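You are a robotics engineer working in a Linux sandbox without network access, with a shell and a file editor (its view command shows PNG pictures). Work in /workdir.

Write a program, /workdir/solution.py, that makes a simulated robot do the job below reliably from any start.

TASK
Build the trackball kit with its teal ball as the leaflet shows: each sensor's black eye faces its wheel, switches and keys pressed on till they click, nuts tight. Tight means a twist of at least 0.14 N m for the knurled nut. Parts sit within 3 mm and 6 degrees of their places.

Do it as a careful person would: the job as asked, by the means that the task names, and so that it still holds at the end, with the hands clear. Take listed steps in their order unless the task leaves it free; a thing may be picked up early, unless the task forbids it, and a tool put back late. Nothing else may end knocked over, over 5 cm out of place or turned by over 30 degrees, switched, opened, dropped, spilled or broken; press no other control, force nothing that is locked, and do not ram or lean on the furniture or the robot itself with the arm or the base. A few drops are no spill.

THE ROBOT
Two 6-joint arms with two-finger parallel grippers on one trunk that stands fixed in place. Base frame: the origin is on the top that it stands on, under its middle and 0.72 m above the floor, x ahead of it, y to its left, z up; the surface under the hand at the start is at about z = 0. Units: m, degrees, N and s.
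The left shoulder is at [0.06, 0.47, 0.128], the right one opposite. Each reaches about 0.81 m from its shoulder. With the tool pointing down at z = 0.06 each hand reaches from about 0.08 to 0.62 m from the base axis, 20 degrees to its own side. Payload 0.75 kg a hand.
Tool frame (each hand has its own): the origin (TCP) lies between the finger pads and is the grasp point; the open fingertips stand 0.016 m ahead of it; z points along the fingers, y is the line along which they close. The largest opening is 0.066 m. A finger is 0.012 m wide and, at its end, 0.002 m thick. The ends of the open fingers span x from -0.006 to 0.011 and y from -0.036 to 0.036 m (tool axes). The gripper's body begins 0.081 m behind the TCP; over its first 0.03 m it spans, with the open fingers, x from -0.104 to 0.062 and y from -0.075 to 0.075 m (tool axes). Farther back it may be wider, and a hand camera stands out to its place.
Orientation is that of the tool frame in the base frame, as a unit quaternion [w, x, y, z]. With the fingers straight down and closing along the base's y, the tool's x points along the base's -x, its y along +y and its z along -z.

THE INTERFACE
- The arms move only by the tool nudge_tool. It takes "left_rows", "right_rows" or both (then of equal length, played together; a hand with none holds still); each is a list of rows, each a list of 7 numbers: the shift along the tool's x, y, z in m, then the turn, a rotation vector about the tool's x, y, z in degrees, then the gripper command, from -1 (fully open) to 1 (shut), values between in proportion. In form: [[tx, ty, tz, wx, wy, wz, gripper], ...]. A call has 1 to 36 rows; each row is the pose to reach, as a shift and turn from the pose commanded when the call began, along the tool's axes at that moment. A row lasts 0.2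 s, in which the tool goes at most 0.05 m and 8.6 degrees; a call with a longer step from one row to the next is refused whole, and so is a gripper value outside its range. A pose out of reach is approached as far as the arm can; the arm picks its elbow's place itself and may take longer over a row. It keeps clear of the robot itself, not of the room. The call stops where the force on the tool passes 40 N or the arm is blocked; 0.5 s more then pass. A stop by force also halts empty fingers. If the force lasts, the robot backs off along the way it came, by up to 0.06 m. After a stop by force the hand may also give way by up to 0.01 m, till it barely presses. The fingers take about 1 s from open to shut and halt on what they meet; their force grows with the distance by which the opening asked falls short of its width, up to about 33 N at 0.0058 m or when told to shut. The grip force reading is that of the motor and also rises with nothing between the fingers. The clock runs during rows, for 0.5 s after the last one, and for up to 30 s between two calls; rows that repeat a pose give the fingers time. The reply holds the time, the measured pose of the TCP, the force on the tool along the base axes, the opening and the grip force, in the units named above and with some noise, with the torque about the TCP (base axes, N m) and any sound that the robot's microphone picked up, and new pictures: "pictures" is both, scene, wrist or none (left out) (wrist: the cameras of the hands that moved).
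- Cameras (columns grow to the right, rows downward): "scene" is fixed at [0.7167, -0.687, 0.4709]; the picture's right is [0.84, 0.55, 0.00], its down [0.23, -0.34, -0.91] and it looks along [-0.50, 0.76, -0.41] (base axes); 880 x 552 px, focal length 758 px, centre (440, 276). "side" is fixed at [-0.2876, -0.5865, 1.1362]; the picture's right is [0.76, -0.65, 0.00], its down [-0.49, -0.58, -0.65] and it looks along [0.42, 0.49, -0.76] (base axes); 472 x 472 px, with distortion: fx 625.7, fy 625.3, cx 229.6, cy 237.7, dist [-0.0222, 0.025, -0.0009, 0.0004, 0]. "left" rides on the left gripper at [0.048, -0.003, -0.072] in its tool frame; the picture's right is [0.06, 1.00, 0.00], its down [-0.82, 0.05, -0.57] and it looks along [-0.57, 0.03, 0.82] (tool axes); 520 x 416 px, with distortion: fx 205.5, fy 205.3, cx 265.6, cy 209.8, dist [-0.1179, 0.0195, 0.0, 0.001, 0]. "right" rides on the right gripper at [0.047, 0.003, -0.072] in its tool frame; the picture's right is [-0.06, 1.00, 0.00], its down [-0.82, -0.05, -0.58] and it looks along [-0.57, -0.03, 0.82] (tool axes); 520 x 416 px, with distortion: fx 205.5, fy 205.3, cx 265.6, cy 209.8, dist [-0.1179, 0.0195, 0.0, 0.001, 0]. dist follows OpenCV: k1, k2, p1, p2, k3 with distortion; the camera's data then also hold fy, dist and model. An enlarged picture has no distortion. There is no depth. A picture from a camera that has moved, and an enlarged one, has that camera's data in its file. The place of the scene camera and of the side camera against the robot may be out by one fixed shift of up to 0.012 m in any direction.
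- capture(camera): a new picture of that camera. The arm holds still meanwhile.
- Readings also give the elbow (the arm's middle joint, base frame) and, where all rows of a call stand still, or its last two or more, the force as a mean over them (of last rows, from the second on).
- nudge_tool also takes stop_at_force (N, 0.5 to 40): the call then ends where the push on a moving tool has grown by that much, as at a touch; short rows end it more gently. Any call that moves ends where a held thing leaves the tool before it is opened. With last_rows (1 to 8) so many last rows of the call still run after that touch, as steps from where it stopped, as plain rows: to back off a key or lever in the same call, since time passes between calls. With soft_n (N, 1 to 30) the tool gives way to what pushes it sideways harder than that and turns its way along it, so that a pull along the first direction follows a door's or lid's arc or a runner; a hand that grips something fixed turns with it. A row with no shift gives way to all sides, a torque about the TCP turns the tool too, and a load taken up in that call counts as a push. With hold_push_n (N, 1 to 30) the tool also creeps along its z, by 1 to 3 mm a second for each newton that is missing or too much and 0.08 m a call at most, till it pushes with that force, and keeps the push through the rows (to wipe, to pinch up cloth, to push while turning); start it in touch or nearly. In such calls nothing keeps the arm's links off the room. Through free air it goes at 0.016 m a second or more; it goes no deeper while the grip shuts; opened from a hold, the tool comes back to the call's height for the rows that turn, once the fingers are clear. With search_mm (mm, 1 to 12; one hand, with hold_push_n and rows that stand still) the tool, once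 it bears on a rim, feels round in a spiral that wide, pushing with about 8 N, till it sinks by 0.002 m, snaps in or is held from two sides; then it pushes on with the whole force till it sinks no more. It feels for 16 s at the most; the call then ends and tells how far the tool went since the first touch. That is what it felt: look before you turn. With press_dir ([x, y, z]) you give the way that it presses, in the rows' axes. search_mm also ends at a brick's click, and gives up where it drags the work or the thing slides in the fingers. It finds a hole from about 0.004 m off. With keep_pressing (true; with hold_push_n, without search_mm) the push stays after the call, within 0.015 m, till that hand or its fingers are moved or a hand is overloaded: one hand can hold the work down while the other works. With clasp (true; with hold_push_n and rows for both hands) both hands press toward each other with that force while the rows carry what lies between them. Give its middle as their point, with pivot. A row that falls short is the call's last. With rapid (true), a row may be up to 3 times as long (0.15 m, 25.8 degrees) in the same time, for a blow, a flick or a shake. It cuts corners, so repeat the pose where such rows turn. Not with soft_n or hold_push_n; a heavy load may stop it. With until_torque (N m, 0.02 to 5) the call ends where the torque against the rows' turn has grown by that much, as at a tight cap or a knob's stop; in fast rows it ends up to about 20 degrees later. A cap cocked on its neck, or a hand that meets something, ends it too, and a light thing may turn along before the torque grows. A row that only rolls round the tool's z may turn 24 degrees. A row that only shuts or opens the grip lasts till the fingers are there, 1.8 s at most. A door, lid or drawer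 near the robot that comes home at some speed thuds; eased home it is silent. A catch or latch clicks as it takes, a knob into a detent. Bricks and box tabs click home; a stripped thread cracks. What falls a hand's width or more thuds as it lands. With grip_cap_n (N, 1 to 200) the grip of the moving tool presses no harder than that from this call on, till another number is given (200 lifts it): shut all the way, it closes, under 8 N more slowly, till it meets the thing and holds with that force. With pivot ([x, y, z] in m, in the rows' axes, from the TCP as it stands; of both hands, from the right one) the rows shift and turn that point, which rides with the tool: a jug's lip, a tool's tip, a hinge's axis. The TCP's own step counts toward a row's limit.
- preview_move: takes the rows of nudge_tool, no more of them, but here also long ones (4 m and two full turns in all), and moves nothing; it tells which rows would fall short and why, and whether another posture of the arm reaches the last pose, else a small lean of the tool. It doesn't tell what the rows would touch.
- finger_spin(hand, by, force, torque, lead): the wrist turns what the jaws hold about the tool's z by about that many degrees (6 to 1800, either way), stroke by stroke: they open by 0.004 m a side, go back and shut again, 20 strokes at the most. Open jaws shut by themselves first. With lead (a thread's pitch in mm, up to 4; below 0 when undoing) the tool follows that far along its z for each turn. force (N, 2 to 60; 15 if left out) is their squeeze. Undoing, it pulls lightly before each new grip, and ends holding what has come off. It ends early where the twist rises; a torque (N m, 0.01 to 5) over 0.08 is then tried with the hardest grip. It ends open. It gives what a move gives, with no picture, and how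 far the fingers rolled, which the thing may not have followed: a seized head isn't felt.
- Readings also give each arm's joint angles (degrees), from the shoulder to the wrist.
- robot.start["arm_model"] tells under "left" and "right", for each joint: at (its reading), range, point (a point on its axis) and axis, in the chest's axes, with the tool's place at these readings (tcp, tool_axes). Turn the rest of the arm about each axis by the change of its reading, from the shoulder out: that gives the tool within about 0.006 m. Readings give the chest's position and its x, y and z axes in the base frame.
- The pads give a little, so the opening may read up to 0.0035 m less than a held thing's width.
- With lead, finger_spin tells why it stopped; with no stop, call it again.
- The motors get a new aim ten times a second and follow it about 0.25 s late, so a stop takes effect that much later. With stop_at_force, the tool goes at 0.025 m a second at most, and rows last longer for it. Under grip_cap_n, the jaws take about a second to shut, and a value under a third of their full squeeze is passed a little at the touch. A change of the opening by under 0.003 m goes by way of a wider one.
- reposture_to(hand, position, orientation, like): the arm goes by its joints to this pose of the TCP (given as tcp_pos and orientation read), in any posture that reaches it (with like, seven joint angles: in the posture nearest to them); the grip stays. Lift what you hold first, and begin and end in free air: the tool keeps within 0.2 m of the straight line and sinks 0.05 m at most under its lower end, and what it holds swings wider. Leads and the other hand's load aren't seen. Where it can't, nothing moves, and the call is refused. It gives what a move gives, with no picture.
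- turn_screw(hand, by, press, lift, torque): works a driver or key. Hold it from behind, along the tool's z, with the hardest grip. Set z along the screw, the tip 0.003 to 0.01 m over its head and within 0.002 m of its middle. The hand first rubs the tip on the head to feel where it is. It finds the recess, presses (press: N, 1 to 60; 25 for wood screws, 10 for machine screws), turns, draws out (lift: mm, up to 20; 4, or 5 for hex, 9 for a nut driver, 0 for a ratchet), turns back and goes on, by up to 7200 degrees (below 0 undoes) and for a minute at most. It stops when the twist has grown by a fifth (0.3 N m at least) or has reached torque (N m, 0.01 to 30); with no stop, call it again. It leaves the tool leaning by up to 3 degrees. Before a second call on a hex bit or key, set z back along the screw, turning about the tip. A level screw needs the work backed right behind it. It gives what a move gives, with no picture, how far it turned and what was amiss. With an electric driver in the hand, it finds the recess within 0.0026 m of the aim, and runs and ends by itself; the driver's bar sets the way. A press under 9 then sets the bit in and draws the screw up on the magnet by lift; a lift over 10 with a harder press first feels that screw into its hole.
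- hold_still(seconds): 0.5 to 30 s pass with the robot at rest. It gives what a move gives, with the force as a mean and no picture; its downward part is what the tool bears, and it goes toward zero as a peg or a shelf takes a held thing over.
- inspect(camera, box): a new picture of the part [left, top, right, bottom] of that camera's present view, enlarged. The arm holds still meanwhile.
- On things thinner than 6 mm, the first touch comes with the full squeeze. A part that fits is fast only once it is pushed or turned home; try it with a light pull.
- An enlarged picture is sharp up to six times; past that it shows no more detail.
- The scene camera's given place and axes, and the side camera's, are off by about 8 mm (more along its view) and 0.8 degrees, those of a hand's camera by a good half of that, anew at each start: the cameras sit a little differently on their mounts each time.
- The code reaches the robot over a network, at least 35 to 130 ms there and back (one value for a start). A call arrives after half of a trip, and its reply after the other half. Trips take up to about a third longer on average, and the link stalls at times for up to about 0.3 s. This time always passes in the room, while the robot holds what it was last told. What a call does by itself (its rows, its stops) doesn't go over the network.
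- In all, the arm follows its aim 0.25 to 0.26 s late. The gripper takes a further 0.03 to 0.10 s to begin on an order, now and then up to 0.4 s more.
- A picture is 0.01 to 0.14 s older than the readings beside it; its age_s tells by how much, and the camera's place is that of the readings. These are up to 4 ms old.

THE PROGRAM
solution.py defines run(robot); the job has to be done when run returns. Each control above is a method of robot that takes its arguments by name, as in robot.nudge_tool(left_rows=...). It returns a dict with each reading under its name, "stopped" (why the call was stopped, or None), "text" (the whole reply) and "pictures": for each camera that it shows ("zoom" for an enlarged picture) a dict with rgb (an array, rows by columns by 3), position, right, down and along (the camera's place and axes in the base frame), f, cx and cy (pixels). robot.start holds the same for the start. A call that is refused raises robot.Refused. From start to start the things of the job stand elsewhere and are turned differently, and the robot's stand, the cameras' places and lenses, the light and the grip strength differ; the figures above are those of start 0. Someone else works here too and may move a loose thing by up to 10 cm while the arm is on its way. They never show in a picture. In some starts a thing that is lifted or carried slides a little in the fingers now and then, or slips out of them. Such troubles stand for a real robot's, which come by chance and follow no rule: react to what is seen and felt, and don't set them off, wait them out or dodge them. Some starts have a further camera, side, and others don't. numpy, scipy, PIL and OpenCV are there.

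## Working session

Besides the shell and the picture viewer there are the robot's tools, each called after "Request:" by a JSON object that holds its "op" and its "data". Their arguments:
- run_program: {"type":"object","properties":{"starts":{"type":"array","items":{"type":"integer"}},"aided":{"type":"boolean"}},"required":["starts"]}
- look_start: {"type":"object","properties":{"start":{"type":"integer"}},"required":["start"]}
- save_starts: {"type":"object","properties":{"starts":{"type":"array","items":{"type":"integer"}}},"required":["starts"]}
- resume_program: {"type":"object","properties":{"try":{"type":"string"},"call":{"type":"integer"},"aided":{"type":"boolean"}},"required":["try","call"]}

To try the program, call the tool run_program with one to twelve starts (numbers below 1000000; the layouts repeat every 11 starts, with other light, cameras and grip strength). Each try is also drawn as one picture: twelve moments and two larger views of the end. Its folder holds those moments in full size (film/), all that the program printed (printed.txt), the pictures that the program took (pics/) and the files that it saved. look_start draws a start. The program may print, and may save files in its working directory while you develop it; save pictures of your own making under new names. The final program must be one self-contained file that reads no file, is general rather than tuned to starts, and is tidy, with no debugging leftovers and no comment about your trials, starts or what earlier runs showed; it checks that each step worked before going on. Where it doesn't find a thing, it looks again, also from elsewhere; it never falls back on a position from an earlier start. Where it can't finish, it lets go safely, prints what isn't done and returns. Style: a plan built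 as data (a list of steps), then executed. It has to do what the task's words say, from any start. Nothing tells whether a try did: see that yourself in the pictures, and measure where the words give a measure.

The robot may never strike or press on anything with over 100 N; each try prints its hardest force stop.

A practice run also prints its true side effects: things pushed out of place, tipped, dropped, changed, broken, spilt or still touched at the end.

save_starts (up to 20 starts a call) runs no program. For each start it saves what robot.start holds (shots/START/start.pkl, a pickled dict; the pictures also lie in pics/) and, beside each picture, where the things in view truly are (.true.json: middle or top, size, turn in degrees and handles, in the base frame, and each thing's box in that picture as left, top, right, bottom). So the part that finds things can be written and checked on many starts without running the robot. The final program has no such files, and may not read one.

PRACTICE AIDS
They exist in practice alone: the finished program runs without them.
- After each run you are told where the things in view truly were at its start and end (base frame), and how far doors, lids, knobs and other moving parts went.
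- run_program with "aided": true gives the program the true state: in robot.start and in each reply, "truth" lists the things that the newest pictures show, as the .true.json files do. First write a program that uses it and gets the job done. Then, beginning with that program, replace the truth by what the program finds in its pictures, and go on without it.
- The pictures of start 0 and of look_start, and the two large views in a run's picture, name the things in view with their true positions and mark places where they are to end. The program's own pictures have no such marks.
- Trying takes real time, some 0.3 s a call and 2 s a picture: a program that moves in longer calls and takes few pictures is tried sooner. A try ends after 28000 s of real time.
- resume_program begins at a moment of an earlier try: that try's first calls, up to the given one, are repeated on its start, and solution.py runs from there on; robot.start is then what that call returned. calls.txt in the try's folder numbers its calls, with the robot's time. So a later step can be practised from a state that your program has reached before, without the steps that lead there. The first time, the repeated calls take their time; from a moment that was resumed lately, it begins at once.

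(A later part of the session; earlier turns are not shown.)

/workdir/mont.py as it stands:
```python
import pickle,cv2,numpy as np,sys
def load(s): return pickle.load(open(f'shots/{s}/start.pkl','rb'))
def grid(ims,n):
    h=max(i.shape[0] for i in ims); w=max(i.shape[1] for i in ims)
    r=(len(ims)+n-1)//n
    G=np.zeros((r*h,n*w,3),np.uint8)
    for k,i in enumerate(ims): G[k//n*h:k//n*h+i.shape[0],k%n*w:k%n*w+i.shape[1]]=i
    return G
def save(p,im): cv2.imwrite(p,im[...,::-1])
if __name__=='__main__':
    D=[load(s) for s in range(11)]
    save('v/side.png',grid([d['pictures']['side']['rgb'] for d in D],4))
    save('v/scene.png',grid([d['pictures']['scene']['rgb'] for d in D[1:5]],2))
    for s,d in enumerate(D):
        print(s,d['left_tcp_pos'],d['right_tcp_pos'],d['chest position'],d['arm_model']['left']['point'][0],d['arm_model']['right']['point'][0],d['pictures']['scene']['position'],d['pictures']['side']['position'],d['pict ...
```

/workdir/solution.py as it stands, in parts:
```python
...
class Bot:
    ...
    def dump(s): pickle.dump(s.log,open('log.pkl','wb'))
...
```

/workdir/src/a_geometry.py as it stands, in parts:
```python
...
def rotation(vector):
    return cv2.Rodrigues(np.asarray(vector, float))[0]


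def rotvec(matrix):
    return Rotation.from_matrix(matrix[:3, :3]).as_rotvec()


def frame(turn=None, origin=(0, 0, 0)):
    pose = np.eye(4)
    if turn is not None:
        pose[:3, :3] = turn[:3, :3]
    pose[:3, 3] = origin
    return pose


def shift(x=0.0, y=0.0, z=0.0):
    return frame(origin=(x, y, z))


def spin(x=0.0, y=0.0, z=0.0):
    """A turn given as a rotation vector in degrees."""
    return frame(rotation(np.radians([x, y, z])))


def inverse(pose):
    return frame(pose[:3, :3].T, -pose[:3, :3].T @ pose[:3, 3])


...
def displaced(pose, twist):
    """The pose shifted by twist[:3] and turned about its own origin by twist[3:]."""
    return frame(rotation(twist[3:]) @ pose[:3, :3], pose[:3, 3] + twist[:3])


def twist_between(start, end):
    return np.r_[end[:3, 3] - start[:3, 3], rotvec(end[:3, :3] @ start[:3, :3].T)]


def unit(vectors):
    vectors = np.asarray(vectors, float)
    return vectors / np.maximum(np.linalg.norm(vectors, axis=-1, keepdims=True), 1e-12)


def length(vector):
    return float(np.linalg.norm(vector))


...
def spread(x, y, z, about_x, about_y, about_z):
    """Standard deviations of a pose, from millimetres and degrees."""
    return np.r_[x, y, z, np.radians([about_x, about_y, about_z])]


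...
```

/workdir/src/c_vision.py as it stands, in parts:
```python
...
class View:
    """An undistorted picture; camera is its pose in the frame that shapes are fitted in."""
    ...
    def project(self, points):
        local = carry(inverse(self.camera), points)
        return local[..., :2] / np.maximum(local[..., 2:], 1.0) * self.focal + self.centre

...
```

View /workdir/v/a.png

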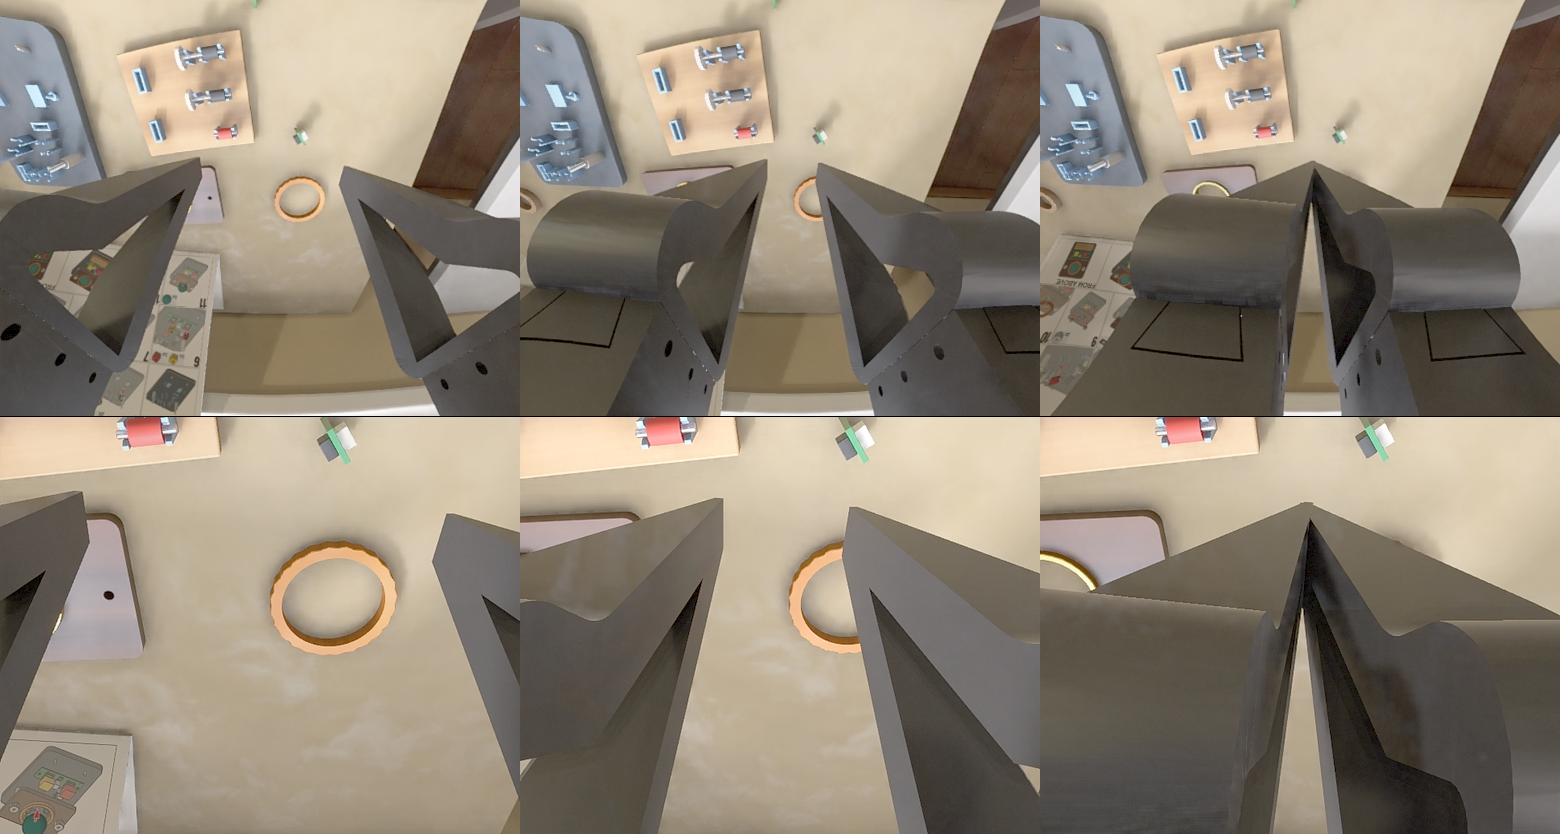

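```bash
cd /workdir; cat > src/d_arm.py <<'E'
# ---------------------------------------------------------------- the arms

DOWN = spin(y=180)
JOINTS = [0, 1, 3, 4, 5, 6]
FULL_OPENING = 66.0
FRICTION = np.radians([0.28, 0.55, 0.42, 0.15, 0.08, 0.35])  # lag of each joint behind its aim


def camera_pose(picture):
    axes = np.array([picture["right"], picture["down"], picture["along"]]).T
    return frame(Rotation.from_matrix(axes).as_matrix(), 1000 * np.asarray(picture["position"]))


class Linkage:
    """Forward and inverse kinematics of one arm."""

    def __init__(self, start, side):
        model, chest = start["arm_model"][side], np.array(start["chest position"])
        self.home = np.radians(model["at"])[JOINTS]
        self.limits = np.radians(model["range"])[JOINTS]
        self.points = 1000 * (np.array(model["point"])[JOINTS] + chest)
        self.axes = unit(np.array(model["axis"])[JOINTS])
        turn = Rotation.from_matrix(np.array(model["tool_axes"]).T).as_matrix()
        self.tool = frame(turn, 1000 * (np.array(model["tcp"]) + chest))

    def chain(self, angles):
        """The tool's pose, and its twist for a turn of each joint."""
        turn, origin, points, axes = np.eye(3), np.zeros(3), [], []
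        for point, axis, angle in zip(self.points, self.axes, angles - self.home):
            points.append(turn @ point + origin)
            axes.append(turn @ axis)
            turn = turn @ rotation(axis * angle)
            origin = points[-1] - turn @ point
        pose = frame(turn, origin) @ self.tool
        return pose, np.hstack([np.cross(axes, pose[:3, 3] - points), axes]).T

    def pose(self, angles):
        return self.chain(angles)[0]

    def solve(self, target, angles=None):
        """Joint angles for a tool pose, elbow up, or None."""
        scale = np.array([1, 1, 1, 200, 200, 200])
        wrap = angles is None
        if wrap:
            angles = np.radians([0, 20, 80, 0, 80, 0.0])
            towards = target[:3, 3] - self.points[0]
            angles[0] = self.axes[0, 2] * np.arctan2(towards[1], towards[0])
            pose, rates = self.chain(angles)
            angles[5] = twist_between(pose, target)[3:] @ rates[3:, 5]
        for _ in range(25):
            pose, rates = self.chain(angles)
            error, rates = twist_between(pose, target) * scale, rates * scale[:, None]
            if length(error) < 0.02:
                return np.r_[angles[:5], (angles[5] + np.pi) % (2 * np.pi) - np.pi] if wrap else angles
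            step = np.linalg.solve(rates.T @ rates + 20 * np.eye(6), rates.T @ error)
            angles = angles + step * min(1.0, 0.5 / np.abs(step).max())
            angles[2] = max(angles[2], 0.15)
        return None

    def leeway(self, angles):
        """Degrees left before the nearest joint limit or the stretched elbow."""
        if angles is None:
            return -np.inf
        room = np.minimum(angles - self.limits[:, 0], self.limits[:, 1] - angles)
        return float((np.degrees(room) - [0, 0, 18, 0, 0, 0]).min())


class Arm:
    """One arm, moved by true poses: its joint offsets and its friction are allowed for."""

    def __init__(self, robot, side):
        self.robot, self.side = robot, side
        self.links = Linkage(robot.start, side)
        self.offsets = np.zeros(6)
        self.given_mount = inverse(self.links.tool) @ camera_pose(robot.start["pictures"][side])
        self.mount = self.given_mount.copy()
        self.lens = robot.start["pictures"][side]
        self.angles = self.links.home.copy()
        self.lead = np.zeros(6)
        self.grip = -1.0
        self.read(robot.start)

    def read(self, reply):
        """Take in a reply; the rounded joint angles are sharpened by the tool's pose."""
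        self.reply = reply
        w, x, y, z = reply[self.side + "_orientation"]
        told = frame(Rotation.from_quat([x, y, z, w]).as_matrix(),
                     1000 * np.array(reply[self.side + "_tcp_pos"]))
        angles = np.radians(reply[self.side + "_joint angles"])[JOINTS]
        pose, rates = self.links.chain(angles)
        noise = spread(0.08, 0.08, 0.08, 0.035, 0.035, 0.035)
        rates, error = rates / noise[:, None], twist_between(pose, told) / noise
        self.angles = angles + np.linalg.solve(rates.T @ rates + np.eye(6) / 6e-4 ** 2, rates.T @ error)
        self.width = 1000 * reply[self.side + "_gripper_width"]

    @property
    def pose(self):
        return self.links.pose(self.angles + self.offsets)

    def send(self, aims, grips=None, **options):
        """Play joint aims as rows; what the joints fail to follow is kept as their lead."""
        start = inverse(self.links.pose(self.angles + self.lead))
        rows = []
        for aim, grip in zip(aims, grips or itertools.repeat(self.grip)):
            step = start @ self.links.pose(aim)
            rows.append([*map(float, step[:3, 3] / 1000), *map(float, np.degrees(rotvec(step))), float(grip)])
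        self.read(self.robot.nudge_tool(**{self.side + "_rows": rows}, **options))
        self.lead = aims[-1] - self.angles
        return self.reply

    def route(self, targets, pace):
        """Joint angles, a row apart, that lead through the target poses."""
        angles, path = self.angles + self.offsets, []
        for target in targets:
            goal = self.links.solve(target)
            start, first = self.links.pose(angles), angles
            ends = [pose[:3, 3] - self.links.points[0] for pose in (start, target)]
            polar = np.array([[np.hypot(x, y), np.arctan2(y, x), z] for x, y, z in ends])
            turns = [self.links.pose(first + (goal - first) * k / 6) for k in range(7)]
            turning = sum(length(twist_between(a, b)[3:]) for a, b in zip(turns, turns[1:]))
            count = int(max(length(ends[1] - ends[0]) / pace, np.degrees(turning) / 6.5)) + 1
            for k in range(1, count + 1):
                radius, bearing, height = polar[0] + (polar[1] - polar[0]) * k / count
                between = first + (goal - first) * k / count
                place = self.links.points[0] + [radius * np.cos(bearing), radius * np.sin(bearing), height]
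                exact = self.links.solve(frame(self.links.pose(between), place), between)
                angles = between if exact is None else exact
                path.append(angles - self.offsets)
        return path

    def move(self, *targets, pace=30.0):
        path = np.array([self.angles] + self.route(targets, pace))
        sense = np.clip(np.diff(path, axis=0) / np.radians(0.08), -1, 1)
        aims = path[1:] + FRICTION * sense
        for first in range(0, len(aims), 24):
            self.send(aims[first:first + 24])
        moved = np.clip((self.angles - path[-2]) * sense[-1] / np.radians(0.15) - 0.5, 0, 1)
        self.lead = moved * FRICTION * np.sign(sense[-1]) + (1 - moved) * np.clip(self.lead, -FRICTION, FRICTION)

    def settle(self):
        self.send([self.angles + self.lead])

    def set_opening(self, width):
        self.grip = 1 - 2 * min(width, FULL_OPENING) / FULL_OPENING
        self.settle()
E
cat > dev/rec.py <<'E'

import pickle, time, traceback
class Recorder:
    def __init__(s,robot): s._r=robot; s.start=robot.start; s.Refused=robot.Refused; s.log=[]; s.notes=[]
    def __getattr__(s,name):
        def call(**kw):
            r=getattr(s._r,name)(**kw)
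            s.log.append((name,kw,{k:(v if k!='pictures' else {c:{a:b for a,b in p.items() if a!='rgb'} for c,p in v.items()}) for k,v in r.items()}))
            return r
        return call
    def note(s,*a): s.notes.append((len(s.log),)+a)
_run=run
def run(robot):
    global REC
    REC=Recorder(robot)
    try: _run(REC)
    except Exception: traceback.print_exc(); print(traceback.format_exc()[-900:])
    finally:
        st={k:(v if k!='pictures' else {c:{a:b for a,b in p.items() if a!='rgb'} for c,p in v.items()}) for k,v in robot.start.items()}
        pickle.dump((st,REC.log,REC.notes),open('log.pkl','wb'))
E
cat > dev/e5.py <<'E'

def run(robot):
    A={h:Arm(robot,h) for h in('left','right')}
    for h,sg in (('left',1),('right',-1)):
        A[h].move(shift(300,sg*400,200)@DOWN)
    for h,sg in (('left',1),('right',-1)):
        a=A[h]
        for y in (470,310,150):
            a.move(shift(300,sg*y,200)@spin(z=90*sg)@DOWN);a.settle()
            for x in (30,250):
                robot.inspect(camera=h,box=[x,0,x+250,200]);robot.note('survey',h)
        for w in (66,30,6):
            a.set_opening(w);a.settle()
            robot.inspect(camera=h,box=[170,120,370,280]);robot.note('fingers',h,a.width)
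        a.grip=-1
        for yaw,p in ((0,(340,30,120)),(90,(310,20,100)),(170,(280,20,110))):
            T=shift(p[0],sg*p[1],p[2])@spin(z=-sg*yaw)@DOWN
            a.move(T);a.settle()
            robot.inspect(camera=h,box=[110,0,420,248]);robot.note('base',h)
        a.move(shift(300,sg*100,180)@DOWN);a.settle()
        robot.inspect(camera=h,box=[70,80,460,392]);robot.note('leaflet',h)
        rng=np.random.default_rng(1)
        T0=shift(300,sg*(0 if sg<0 else 250),130)@spin(z=-sg*60)@DOWN
        a.move(T0)
        for i in range(14):
            T=displaced(T0,rng.normal(size=6)*[2,2,4,.01,.01,.02]) if i%2==0 else T
            q0=a.angles.copy();l0=a.lead.copy();a.move(T);robot.note('fine',h,twist_between(T,a.pose),q0,l0,a.angles.copy(),a.links.solve(T))
        a.move(shift(300,sg*400,200)@DOWN)
    a=A['right' if robot.start['pictures']['scene']['position'][1]<0 else 'left']
    s=robot.start['pictures']['scene'];C=camera_pose(s)
    if abs(s['position'][0]-.3)<.4:
        p=np.array([300,-200 if a.side=='right' else 200,250]);d=unit(p-C[:3,3]);z=unit(np.array([0,0,-1])+d*d[2])
        R=frame(np.array([-d,np.cross(z,-d),z]).T,p)
        for k in (0,90):
          if a.links.leeway(a.links.solve(R@spin(z=k)))>0:
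            a.move(R@spin(z=k));a.set_opening(20)
            for back,w in ((20,75),(100,180)):
                u=View(s,C).project(p-z*back);robot.inspect(camera='scene',box=[int(u[0]-w),int(max(0,u[1]-w)),int(u[0]+w),int(u[1]+w)]);robot.note('hand',a.side,a.pose)
E
cat src/*.py dev/e5.py dev/rec.py > solution.py; python - <<'E'
import sys;sys.path.insert(0,'dev')
from lib import *
class R: start=load(0)
for h in('left','right'):
    a=Arm(R,h);print(np.degrees(a.angles-a.links.home),a.given_mount)
    sg=1 if h=='left' else -1
    for T in [shift(300,sg*y,200)@spin(z=90*sg)@DOWN for y in(470,310,150)]+[shift(p[0],sg*p[1],p[2])@spin(z=-sg*yaw)@DOWN for yaw,p in ((0,(340,30,120)),(90,(310,20,100)),(170,(280,20,110)))]: print(np.degrees(a.links.solve(T)))
E
```

```text
[-0.02 -0.02 -0.01 -0.05  0.02 -0.02] [[  0.06  -0.82  -0.57  47.38]
 [  1.     0.05   0.03  -2.54]
 [ -0.    -0.58   0.82 -72.49]
 [  0.     0.     0.     1.  ]]
[ -0.02 -22.28 117.7    0.05  84.58  89.93]
[ 33.68 -13.05 109.52   0.04  83.5  123.63]
[ 53.13   7.93  85.32   0.03  86.7  143.09]
[57.53 35.31 58.22  0.04 86.49 57.48]
[ 60.94  34.18  64.02  -0.02  81.83 -29.1 ]
[  63.95   30.69   68.06   -0.04   81.23 -106.09]
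[ 0.01  0.03 -0.05 -0.02  0.03  0.02] [[ -0.06  -0.82  -0.57  46.94]
 [  1.    -0.05  -0.03   2.48]
 [  0.    -0.58   0.82 -72.11]
 [  0.     0.     0.     1.  ]]
[ -0.   -22.29 117.7    0.05  84.59  89.95]
[ 33.7  -13.05 109.51   0.04  83.5  123.65]
[ 53.14   7.94  85.3    0.03  86.72 143.09]
[57.52 35.37 58.12  0.04 86.54 57.47]
[ 60.96  34.26  63.88  -0.02  81.9  -29.09]
[  63.98   30.74   67.98   -0.04   81.27 -106.07]
```

```bash
cd /workdir && ls -la . src dev && wc -l src/*.py dev/*.py && cat src/a_geometry.py
```

```text
.:
total 72
drwxr-xr-x  9 agent agent  4096 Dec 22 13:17 .
drwxr-xr-x 22 root  root   4096 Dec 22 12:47 ..
drwxr-xr-x  2 agent agent  4096 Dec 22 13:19 dev
-rw-r--r--  1 agent agent   935 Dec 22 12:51 mont.py
drwxr-xr-x  2 agent agent  4096 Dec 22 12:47 pics
drwxr-xr-x 18 agent agent  4096 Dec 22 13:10 runs
drwxr-xr-x 33 agent agent  4096 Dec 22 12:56 shots
-rw-r--r--  1 agent agent 25441 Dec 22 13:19 solution.py
drwxr-xr-x  2 agent agent  4096 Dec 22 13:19 src
drwxr-xr-x  3 agent agent  4096 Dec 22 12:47 start0
-rw-r--r--  1 agent agent   503 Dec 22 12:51 truths.py
drwxr-xr-x  2 agent agent  4096 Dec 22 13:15 v

dev:
total 68
drwxr-xr-x 2 agent agent 4096 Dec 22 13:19 .
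drwxr-xr-x 9 agent agent 4096 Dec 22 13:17 ..
-rw-r--r-- 1 agent agent  807 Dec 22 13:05 a2.py
-rw-r--r-- 1 agent agent  734 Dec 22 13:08 a3.py
-rw-r--r-- 1 agent agent 2625 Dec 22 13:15 ba0.py
-rw-r--r-- 1 agent agent 3629 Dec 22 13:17 base.pkl
-rw-r--r-- 1 agent agent 1224 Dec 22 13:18 cal0.py
-rw-r--r-- 1 agent agent  774 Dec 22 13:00 e1.py
-rw-r--r-- 1 agent agent 1454 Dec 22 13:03 e2.py
-rw-r--r-- 1 agent agent 2024 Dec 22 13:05 e3.py
-rw-r--r-- 1 agent agent 2169 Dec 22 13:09 e4.py
-rw-r--r-- 1 agent agent 2098 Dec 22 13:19 e5.py
-rw-r--r-- 1 agent agent 1621 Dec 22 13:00 exp0.py
-rw-r--r-- 1 agent agent 2918 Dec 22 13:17 fitbase.py
-rw-r--r-- 1 agent agent 1489 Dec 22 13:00 kin.py
-rw-r--r-- 1 agent agent 2512 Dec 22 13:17 lib.py
-rw-r--r-- 1 agent agent  869 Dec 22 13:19 rec.py

src:
total 36
drwxr-xr-x 2 agent agent 4096 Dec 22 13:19 .
drwxr-xr-x 9 agent agent 4096 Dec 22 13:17 ..
-rw-r--r-- 1 agent agent 6454 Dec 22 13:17 a_geometry.py
-rw-r--r-- 1 agent agent 8964 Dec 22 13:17 c_vision.py
-rw-r--r-- 1 agent agent 7056 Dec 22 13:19 d_arm.py
  181 src/a_geometry.py
  184 src/c_vision.py
  145 src/d_arm.py
   16 dev/a2.py
   17 dev/a3.py
   36 dev/ba0.py
   20 dev/cal0.py
   19 dev/e1.py
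   29 dev/e2.py
   38 dev/e3.py
   42 dev/e4.py
   38 dev/e5.py
   28 dev/exp0.py
   40 dev/fitbase.py
   33 dev/kin.py
   41 dev/lib.py
   20 dev/rec.py
  927 total
import itertools
from dataclasses import dataclass, field

import cv2
import numpy as np
from scipy.spatial import ConvexHull
from scipy.spatial.transform import Rotation


# ---------------------------------------------------------------- rigid motions

def rotation(vector):
    return cv2.Rodrigues(np.asarray(vector, float))[0]


def rotvec(matrix):
    return Rotation.from_matrix(matrix[:3, :3]).as_rotvec()


def frame(turn=None, origin=(0, 0, 0)):
    pose = np.eye(4)
    if turn is not None:
        pose[:3, :3] = turn[:3, :3]
    pose[:3, 3] = origin
    return pose


def shift(x=0.0, y=0.0, z=0.0):
    return frame(origin=(x, y, z))


def spin(x=0.0, y=0.0, z=0.0):
    """A turn given as a rotation vector in degrees."""
    return frame(rotation(np.radians([x, y, z])))


def inverse(pose):
    return frame(pose[:3, :3].T, -pose[:3, :3].T @ pose[:3, 3])


def carry(pose, points):
    return np.asarray(points, float) @ pose[:3, :3].T + pose[:3, 3]


def displaced(pose, twist):
    """The pose shifted by twist[:3] and turned about its own origin by twist[3:]."""
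    return frame(rotation(twist[3:]) @ pose[:3, :3], pose[:3, 3] + twist[:3])


def twist_between(start, end):
    return np.r_[end[:3, 3] - start[:3, 3], rotvec(end[:3, :3] @ start[:3, :3].T)]


def unit(vectors):
    vectors = np.asarray(vectors, float)
    return vectors / np.maximum(np.linalg.norm(vectors, axis=-1, keepdims=True), 1e-12)


def length(vector):
    return float(np.linalg.norm(vector))


def heading(pose):
    return float(np.degrees(np.arctan2(pose[1, 0], pose[0, 0])))


def spread(x, y, z, about_x, about_y, about_z):
    """Standard deviations of a pose, from millimetres and degrees."""
    return np.r_[x, y, z, np.radians([about_x, about_y, about_z])]


# ---------------------------------------------------------------- solid shapes

class Shape:
    """Convex solids, which hide and collide, and edges, which show in pictures.

    An edge is a row of its two ends and the normals of its two faces, a flag
    for rounded surfaces (these show only as an outline) and a weight.
    """

    def __init__(self, edges=(), solids=()):
        self.edges = np.array(edges, float).reshape(-1, 14)
        self.solids = list(solids)

    def __add__(self, other):
        return Shape(np.vstack([self.edges, other.edges]), self.solids + other.solids)

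    def at(self, pose):
        turn, edges = pose[:3, :3], self.edges
        moved = np.hstack([carry(pose, edges[:, 0:3]), carry(pose, edges[:, 3:6]),
                           edges[:, 6:9] @ turn.T, edges[:, 9:12] @ turn.T, edges[:, 12:]])
        solids = []
        for corners, normals, limits, paint in self.solids:
            turned = normals @ turn.T
            solids.append((carry(pose, corners), turned, limits + turned @ pose[:3, 3], paint))
        return Shape(moved, solids)

    def only_solids(self):
        return Shape((), self.solids)

    def only_edges(self):
        return Shape(self.edges)

    def corners(self):
        return np.vstack([solid[0] for solid in self.solids])

    def first_hit(self, eye, rays):
        """For unit rays from the eye: the distance to the nearest solid, and its index."""
        nearest, which = np.full(len(rays), np.inf), np.full(len(rays), -1)
        for index, (corners, normals, limits, _) in enumerate(self.solids):
            middle = corners.mean(0)
            towards = middle - eye
            radius2 = ((corners - middle) ** 2).sum(1).max()
            near = np.flatnonzero(towards @ towards - (rays @ towards) ** 2 < radius2)
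            if not len(near):
                continue
            slope = rays[near] @ normals.T
            slope[np.abs(slope) < 1e-9] = 1e-9
            reach = (limits - 0.03 - normals @ eye) / slope
            enter = np.where(slope < 0, reach, 0).max(1)
            leave = np.where(slope > 0, reach, np.inf).min(1)
            hit = (enter < leave) & (enter < nearest[near])
            nearest[near[hit]], which[near[hit]] = enter[hit], index
        return nearest, which


def join(shapes):
    return sum(shapes, Shape())


def rectangle(width, depth, radius=0.0):
    signs = ((1, 1), (-1, 1), (-1, -1), (1, -1))
    arc = np.linspace(0, np.pi / 2, 5) if radius else [0.0]
    return np.array([[sx * (width / 2 - radius) + radius * np.cos(a + k * np.pi / 2),
                      sy * (depth / 2 - radius) + radius * np.sin(a + k * np.pi / 2)]
                     for k, (sx, sy) in enumerate(signs) for a in arc])


def circle(radius, sides=24):
    angles = np.arange(sides) * 2 * np.pi / sides
    return radius * (1 + (np.pi / sides) ** 2 / 3) * np.c_[np.cos(angles), np.sin(angles)]


def prism(outline, bottom, top, paint, upper=None, weights=(0.4, 1.0, 1.0)):
    """A convex outline drawn up along z; weights are for foot, side and top edges."""
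    count = len(outline)
    low = np.c_[outline, np.full(count, bottom)]
    high = np.c_[outline if upper is None else upper, np.full(count, top)]
    after = (np.arange(count) + 1) % count
    sides = unit(np.cross(low[after] - low, high - low))
    up, edges = np.array([0.0, 0.0, 1.0]), []
    for i, j in enumerate(after):
        rounded = count > 8
        edges += [[*low[i], *low[j], *sides[i], *-up, 0, weights[0]],
                  [*low[j], *high[j], *sides[i], *sides[j], rounded, weights[1]],
                  [*high[i], *high[j], *sides[i], *up, 0, weights[2]]]
    limits = np.r_[(sides * low).sum(1), top, -bottom]
    solid = (np.vstack([low, high]), np.vstack([sides, up, -up]), limits, paint)
    return Shape([edge for edge in edges if edge[13] > 0], [solid])


def box(width, depth, bottom, top, paint, **options):
    return prism(rectangle(width, depth), bottom, top, paint, **options)


def rod(radius, bottom, top, paint, **options):
    return prism(circle(radius), bottom, top, paint, **options)


def rim(outline, height, weight=1.0, facing=1):
    """The edge of an opening in a level face."""
    points = np.c_[outline, np.full(len(outline), height)]
    return Shape([[*a, *b, 0, 0, facing, 0, 0, facing, 0, weight]
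                  for a, b in zip(points, np.roll(points, -1, 0))])


def hoop(inner, outer, bottom, top, paint, sides=16):
    """The solids of a ring, without edges."""
    a, b = circle(inner, sides), circle(outer, sides)
    return join(prism(np.array([a[i - 1], b[i - 1], b[i], a[i]]), bottom, top, paint).only_solids()
                for i in range(sides))
```

```bash
cd /workdir && cat src/c_vision.py src/d_arm.py
```

```text
# ---------------------------------------------------------------- fitting shapes to pictures

class View:
    """An undistorted picture; camera is its pose in the frame that shapes are fitted in."""

    def __init__(self, picture, camera):
        self.rgb = picture["rgb"]
        self.focal = picture["f"]
        self.centre = np.array([picture["cx"], picture["cy"]]) - 0.5
        self.size = np.array(self.rgb.shape[1::-1])
        self.camera = camera
        logs = np.log(cv2.GaussianBlur(self.rgb.astype(np.float32), (0, 0), 0.8) + 25)
        self.tones = logs @ np.float32([[0.33, 1.0, 0.5], [0.34, -1.0, 0.5], [0.33, 0.0, -1.0]])
        self.cache = {}

    def placed(self, camera):
        other = object.__new__(View)
        other.__dict__.update(self.__dict__, camera=camera)
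        return other

    @property
    def eye(self):
        return self.camera[:3, 3]

    def project(self, points):
        local = carry(inverse(self.camera), points)
        return local[..., :2] / np.maximum(local[..., 2:], 1.0) * self.focal + self.centre

    def rays(self, pixels):
        flat = (np.asarray(pixels, float) - self.centre) / self.focal
        return unit(np.concatenate([flat, np.ones_like(flat[..., :1])], -1)) @ self.camera[:3, :3].T

    def on_level(self, pixels, height):
        rays = self.rays(pixels)
        return self.eye + rays * (height - self.eye[2]) / np.minimum(rays[..., 2:], -0.02)

    def shows(self, pixels, margin=3):
        return ((pixels > margin) & (pixels < self.size - 1 - margin)).all(-1)


def pick_pixels(image, pixels):
    grid = np.float32(pixels).reshape(len(pixels), -1, 2)
    values = cv2.remap(image, grid, None, cv2.INTER_LINEAR, borderMode=cv2.BORDER_REPLICATE)
    return values.reshape(pixels.shape[:-1] + image.shape[2:])


def edge_samples(view, shape, blockers, most=900):
    """Points on the edges in sight: place, pixel, normal in the picture and weight."""
    edges = shape.edges
    towards = unit(view.eye - (edges[:, 0:3] + edges[:, 3:6]) / 2)
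    front1, front2 = (towards * edges[:, 6:9]).sum(1), (towards * edges[:, 9:12]).sum(1)
    outline = (front1 > 0) != (front2 > 0)
    crease = (np.minimum(front1, front2) > 0.06) & (edges[:, 12] == 0)
    edges = edges[outline | crease]
    spans = np.linalg.norm(view.project(edges[:, 0:3]) - view.project(edges[:, 3:6]), axis=1)
    ends = np.cumsum(np.minimum(spans, 1500))
    if not len(ends):
        return np.zeros((0, 3)), np.zeros((0, 2)), np.zeros((0, 2)), np.zeros(0)
    marks = np.arange(0.7, ends[-1], np.clip(ends[-1] / most, 1.5, 4.0))
    index = np.searchsorted(ends, marks)
    part = ((ends[index] - marks) / np.minimum(spans, 1500)[index])[:, None]
    edges = edges[index]
    points = edges[:, 0:3] * part + edges[:, 3:6] * (1 - part)
    keep = np.flatnonzero(view.shows(view.project(points)))
    distance = np.linalg.norm(points[keep] - view.eye, axis=1)
    nearest, _ = (shape + blockers).first_hit(view.eye, unit(points[keep] - view.eye))
    keep = keep[nearest > distance - 0.5]
    keep = keep[::len(keep) // (2 * most) + 1]
    points, edges = points[keep], edges[keep]
    pixels = view.project(points)
    along = unit(view.project(points + 0.1 * unit(edges[:, 3:6] - edges[:, 0:3])) - pixels)
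    return points, pixels, along[:, ::-1] * [1, -1], edges[:, 13]


def edge_profiles(view, pixels, normals, reach):
    """Along each normal: where the picture has a sharp edge lying the right way, and how clear."""
    steps = np.arange(-reach - 2, reach + 3)
    line = pixels[:, None] + normals[:, None] * steps[None, :, None]
    aside = normals[:, None, ::-1] * [1, -1]
    left, right = pick_pixels(view.tones, line + aside), pick_pixels(view.tones, line - aside)
    middle = (left + right) / 2
    across = np.linalg.norm(middle[:, 2:] - middle[:, :-2], axis=2)
    along = np.linalg.norm(left - right, axis=2)[:, 2:-2]
    before, here, after = across[:, :-2], across[:, 1:-1], across[:, 2:]
    peak = (here > before) & (here >= after)
    clear = here ** 2 / (here ** 2 + EDGE_CONTRAST ** 2 + (2.5 * along) ** 2)
    between = 0.5 * (after - before) / np.maximum(2 * here - before - after, 1e-6)
    return steps[2:-2] + np.where(peak, between, 0), np.where(peak, clear, 0), here


def match_edges(places, clear, contrast, expected, sigma):
    """The likely offset of each sample's edge near the expected one, and the trust in it."""
    near = clear * np.exp(-0.5 * ((places - expected[:, None]) / sigma) ** 2)
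    favour = near * np.sqrt(contrast) + 1e-12
    return (favour * places).sum(1) / favour.sum(1), near.max(1)


def pixel_rates(view, points, normals, origin):
    """How each sample moves along its normal with a twist of the shape about origin."""
    local = carry(inverse(view.camera), points)
    depth = local[:, 2:]
    rate = np.c_[normals, -(normals * local[:, :2]).sum(1, keepdims=True) / depth]
    rate = view.focal / depth * rate @ view.camera[:3, :3].T
    return np.c_[rate, np.cross(points - origin, rate)]


EDGE_CONTRAST = 0.06


@dataclass
class Fit:
    pose: np.ndarray
    quality: float = 0.0
    samples: int = 0
    information: np.ndarray = field(default_factory=lambda: np.zeros((6, 6)))


def refine(views, shape, pose, deviation, blockers=Shape(), prior=None, blurs=(6, 3, 1.6, 1.1)):
    """Draw the shape's edges onto those in the pictures, keeping near the prior pose."""
    prior = pose if prior is None else prior
    stiffness = np.diag(deviation ** -2.0)
    fit = Fit(pose)
    for sigma in blurs:
        placed, rows = shape.at(pose), []
        for view in views:
            points, pixels, normals, weights = edge_samples(view, placed, blockers)
            if len(points) > 8:
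                rows.append((pixel_rates(view, points, normals, pose[:3, 3]), weights,
                             *edge_profiles(view, pixels, normals, int(3 * sigma + 3))))
        if not rows:
            return Fit(pose)
        rates, weights, places, clear, contrast = (np.concatenate(part) for part in zip(*rows))
        worth = weights * min(1.0, 60 / len(weights)) / max(0.8, sigma / 2) ** 2
        offset, step = twist_between(prior, pose), np.zeros(6)
        for _ in range(8):
            found, trust = match_edges(places, clear, contrast, rates @ step, sigma)
            weighted = rates.T * (worth * trust)
            information = weighted @ rates
            step = np.linalg.solve(information + stiffness, weighted @ found - stiffness @ offset)
        pose = displaced(pose, step)
        _, trust = match_edges(places, clear, contrast, rates @ step, max(sigma, 1.6))
        fit = Fit(pose, float(trust @ weights / weights.sum()), len(weights), information)
    return fit


def edge_maps(view, cell):
    """Coarse maps of edge clearness, one for each of eight directions."""
    if ("edges", cell) not in view.cache:
        if "clear" not in view.cache:
            gx = cv2.Sobel(view.tones, cv2.CV_32F, 1, 0, scale=0.25)
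            gy = cv2.Sobel(view.tones, cv2.CV_32F, 0, 1, scale=0.25)
            xx, xy, yy = (gx * gx).sum(2), (gx * gy).sum(2), (gy * gy).sum(2)
            view.cache["clear"] = []
            for angle in np.arange(8) * np.pi / 8:
                c, s = np.float32(np.cos(angle)), np.float32(np.sin(angle))
                across = c * c * xx + 2 * c * s * xy + s * s * yy
                rest = 4 * (xx + yy - across) + (1.5 * EDGE_CONTRAST) ** 2
                view.cache["clear"].append(across / (across + rest))
        window = np.ones((cell | 1, cell | 1), np.uint8)
        maps = [cv2.GaussianBlur(cv2.dilate(clear, window)[::cell, ::cell], (0, 0), 0.7)
                for clear in view.cache["clear"]]
        view.cache["edges", cell] = np.array(maps) - 0.5 * np.mean(maps, axis=0)
    return view.cache["edges", cell]


def slide(view, shape, pose, reach, blockers=Shape(), cell=4, level=True):
    """Shift the shape across the picture, by up to reach pixels, to where its edges match best."""
    points, pixels, normals, weights = edge_samples(view, shape.at(pose), blockers, most=200)
    if len(points) < 10:
        return -1.0, pose
    span = int(reach / cell) + 1
    maps = np.pad(edge_maps(view, cell), ((0, 0), (span, span + 1), (span, span + 1)))
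    direction = np.round(np.arctan2(normals[:, 1], normals[:, 0]) * 8 / np.pi).astype(int) % 8
    score = np.zeros((2 * span + 1, 2 * span + 1), np.float32)
    for (u, v), k, weight in zip(np.round(pixels / cell).astype(int), direction, weights):
        score += np.float32(weight) * maps[k, v:v + 2 * span + 1, u:u + 2 * span + 1]
    row, column = np.unravel_index(score.argmax(), score.shape)
    middle = points.mean(0)
    target = view.project(middle) + cell * np.array([column - span, row - span])
    if level:
        moved = view.on_level(target, middle[2])
    else:
        moved = view.eye + view.rays(target) * length(middle - view.eye)
    return float(score.max() / weights.sum()), shift(*(moved - middle)) @ pose
# ---------------------------------------------------------------- the arms

DOWN = spin(y=180)
JOINTS = [0, 1, 3, 4, 5, 6]
FULL_OPENING = 66.0
FRICTION = np.radians([0.28, 0.55, 0.42, 0.15, 0.08, 0.35])  # lag of each joint behind its aim


def camera_pose(picture):
    axes = np.array([picture["right"], picture["down"], picture["along"]]).T
    return frame(Rotation.from_matrix(axes).as_matrix(), 1000 * np.asarray(picture["position"]))


class Linkage:
    """Forward and inverse kinematics of one arm."""

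    def __init__(self, start, side):
        model, chest = start["arm_model"][side], np.array(start["chest position"])
        self.home = np.radians(model["at"])[JOINTS]
        self.limits = np.radians(model["range"])[JOINTS]
        self.points = 1000 * (np.array(model["point"])[JOINTS] + chest)
        self.axes = unit(np.array(model["axis"])[JOINTS])
        turn = Rotation.from_matrix(np.array(model["tool_axes"]).T).as_matrix()
        self.tool = frame(turn, 1000 * (np.array(model["tcp"]) + chest))

    def chain(self, angles):
        """The tool's pose, and its twist for a turn of each joint."""
        turn, origin, points, axes = np.eye(3), np.zeros(3), [], []
        for point, axis, angle in zip(self.points, self.axes, angles - self.home):
            points.append(turn @ point + origin)
            axes.append(turn @ axis)
            turn = turn @ rotation(axis * angle)
            origin = points[-1] - turn @ point
        pose = frame(turn, origin) @ self.tool
        return pose, np.hstack([np.cross(axes, pose[:3, 3] - points), axes]).T

    def pose(self, angles):
        return self.chain(angles)[0]

    def solve(self, target, angles=None):
        """Joint angles for a tool pose, elbow up, or None."""
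        scale = np.array([1, 1, 1, 200, 200, 200])
        wrap = angles is None
        if wrap:
            angles = np.radians([0, 20, 80, 0, 80, 0.0])
            towards = target[:3, 3] - self.points[0]
            angles[0] = self.axes[0, 2] * np.arctan2(towards[1], towards[0])
            pose, rates = self.chain(angles)
            angles[5] = twist_between(pose, target)[3:] @ rates[3:, 5]
        for _ in range(25):
            pose, rates = self.chain(angles)
            error, rates = twist_between(pose, target) * scale, rates * scale[:, None]
            if length(error) < 0.02:
                return np.r_[angles[:5], (angles[5] + np.pi) % (2 * np.pi) - np.pi] if wrap else angles
            step = np.linalg.solve(rates.T @ rates + 20 * np.eye(6), rates.T @ error)
            angles = angles + step * min(1.0, 0.5 / np.abs(step).max())
            angles[2] = max(angles[2], 0.15)
        return None

    def leeway(self, angles):
        """Degrees left before the nearest joint limit or the stretched elbow."""
        if angles is None:
            return -np.inf
        room = np.minimum(angles - self.limits[:, 0], self.limits[:, 1] - angles)
        return float((np.degrees(room) - [0, 0, 18, 0, 0, 0]).min())


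class Arm:
    """One arm, moved by true poses: its joint offsets and its friction are allowed for."""

    def __init__(self, robot, side):
        self.robot, self.side = robot, side
        self.links = Linkage(robot.start, side)
        self.offsets = np.zeros(6)
        self.given_mount = inverse(self.links.tool) @ camera_pose(robot.start["pictures"][side])
        self.mount = self.given_mount.copy()
        self.lens = robot.start["pictures"][side]
        self.angles = self.links.home.copy()
        self.lead = np.zeros(6)
        self.grip = -1.0
        self.read(robot.start)

    def read(self, reply):
        """Take in a reply; the rounded joint angles are sharpened by the tool's pose."""
        self.reply = reply
        w, x, y, z = reply[self.side + "_orientation"]
        told = frame(Rotation.from_quat([x, y, z, w]).as_matrix(),
                     1000 * np.array(reply[self.side + "_tcp_pos"]))
        angles = np.radians(reply[self.side + "_joint angles"])[JOINTS]
        pose, rates = self.links.chain(angles)
        noise = spread(0.08, 0.08, 0.08, 0.035, 0.035, 0.035)
        rates, error = rates / noise[:, None], twist_between(pose, told) / noise
        self.angles = angles + np.linalg.solve(rates.T @ rates + np.eye(6) / 6e-4 ** 2, rates.T @ error)
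        self.width = 1000 * reply[self.side + "_gripper_width"]

    @property
    def pose(self):
        return self.links.pose(self.angles + self.offsets)

    def send(self, aims, grips=None, **options):
        """Play joint aims as rows; what the joints fail to follow is kept as their lead."""
        start = inverse(self.links.pose(self.angles + self.lead))
        rows = []
        for aim, grip in zip(aims, grips or itertools.repeat(self.grip)):
            step = start @ self.links.pose(aim)
            rows.append([*map(float, step[:3, 3] / 1000), *map(float, np.degrees(rotvec(step))), float(grip)])
        self.read(self.robot.nudge_tool(**{self.side + "_rows": rows}, **options))
        self.lead = aims[-1] - self.angles
        return self.reply

    def route(self, targets, pace):
        """Joint angles, a row apart, that lead through the target poses."""
        angles, path = self.angles + self.offsets, []
        for target in targets:
            goal = self.links.solve(target)
            start, first = self.links.pose(angles), angles
            ends = [pose[:3, 3] - self.links.points[0] for pose in (start, target)]
            polar = np.array([[np.hypot(x, y), np.arctan2(y, x), z] for x, y, z in ends])
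            turns = [self.links.pose(first + (goal - first) * k / 6) for k in range(7)]
            turning = sum(length(twist_between(a, b)[3:]) for a, b in zip(turns, turns[1:]))
            count = int(max(length(ends[1] - ends[0]) / pace, np.degrees(turning) / 6.5)) + 1
            for k in range(1, count + 1):
                radius, bearing, height = polar[0] + (polar[1] - polar[0]) * k / count
                between = first + (goal - first) * k / count
                place = self.links.points[0] + [radius * np.cos(bearing), radius * np.sin(bearing), height]
                exact = self.links.solve(frame(self.links.pose(between), place), between)
                angles = between if exact is None else exact
                path.append(angles - self.offsets)
        return path

    def move(self, *targets, pace=30.0):
        path = np.array([self.angles] + self.route(targets, pace))
        sense = np.clip(np.diff(path, axis=0) / np.radians(0.08), -1, 1)
        aims = path[1:] + FRICTION * sense
        for first in range(0, len(aims), 24):
            self.send(aims[first:first + 24])
        moved = np.clip((self.angles - path[-2]) * sense[-1] / np.radians(0.15) - 0.5, 0, 1)
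        self.lead = moved * FRICTION * np.sign(sense[-1]) + (1 - moved) * np.clip(self.lead, -FRICTION, FRICTION)

    def settle(self):
        self.send([self.angles + self.lead])

    def set_opening(self, width):
        self.grip = 1 - 2 * min(width, FULL_OPENING) / FULL_OPENING
        self.settle()
```

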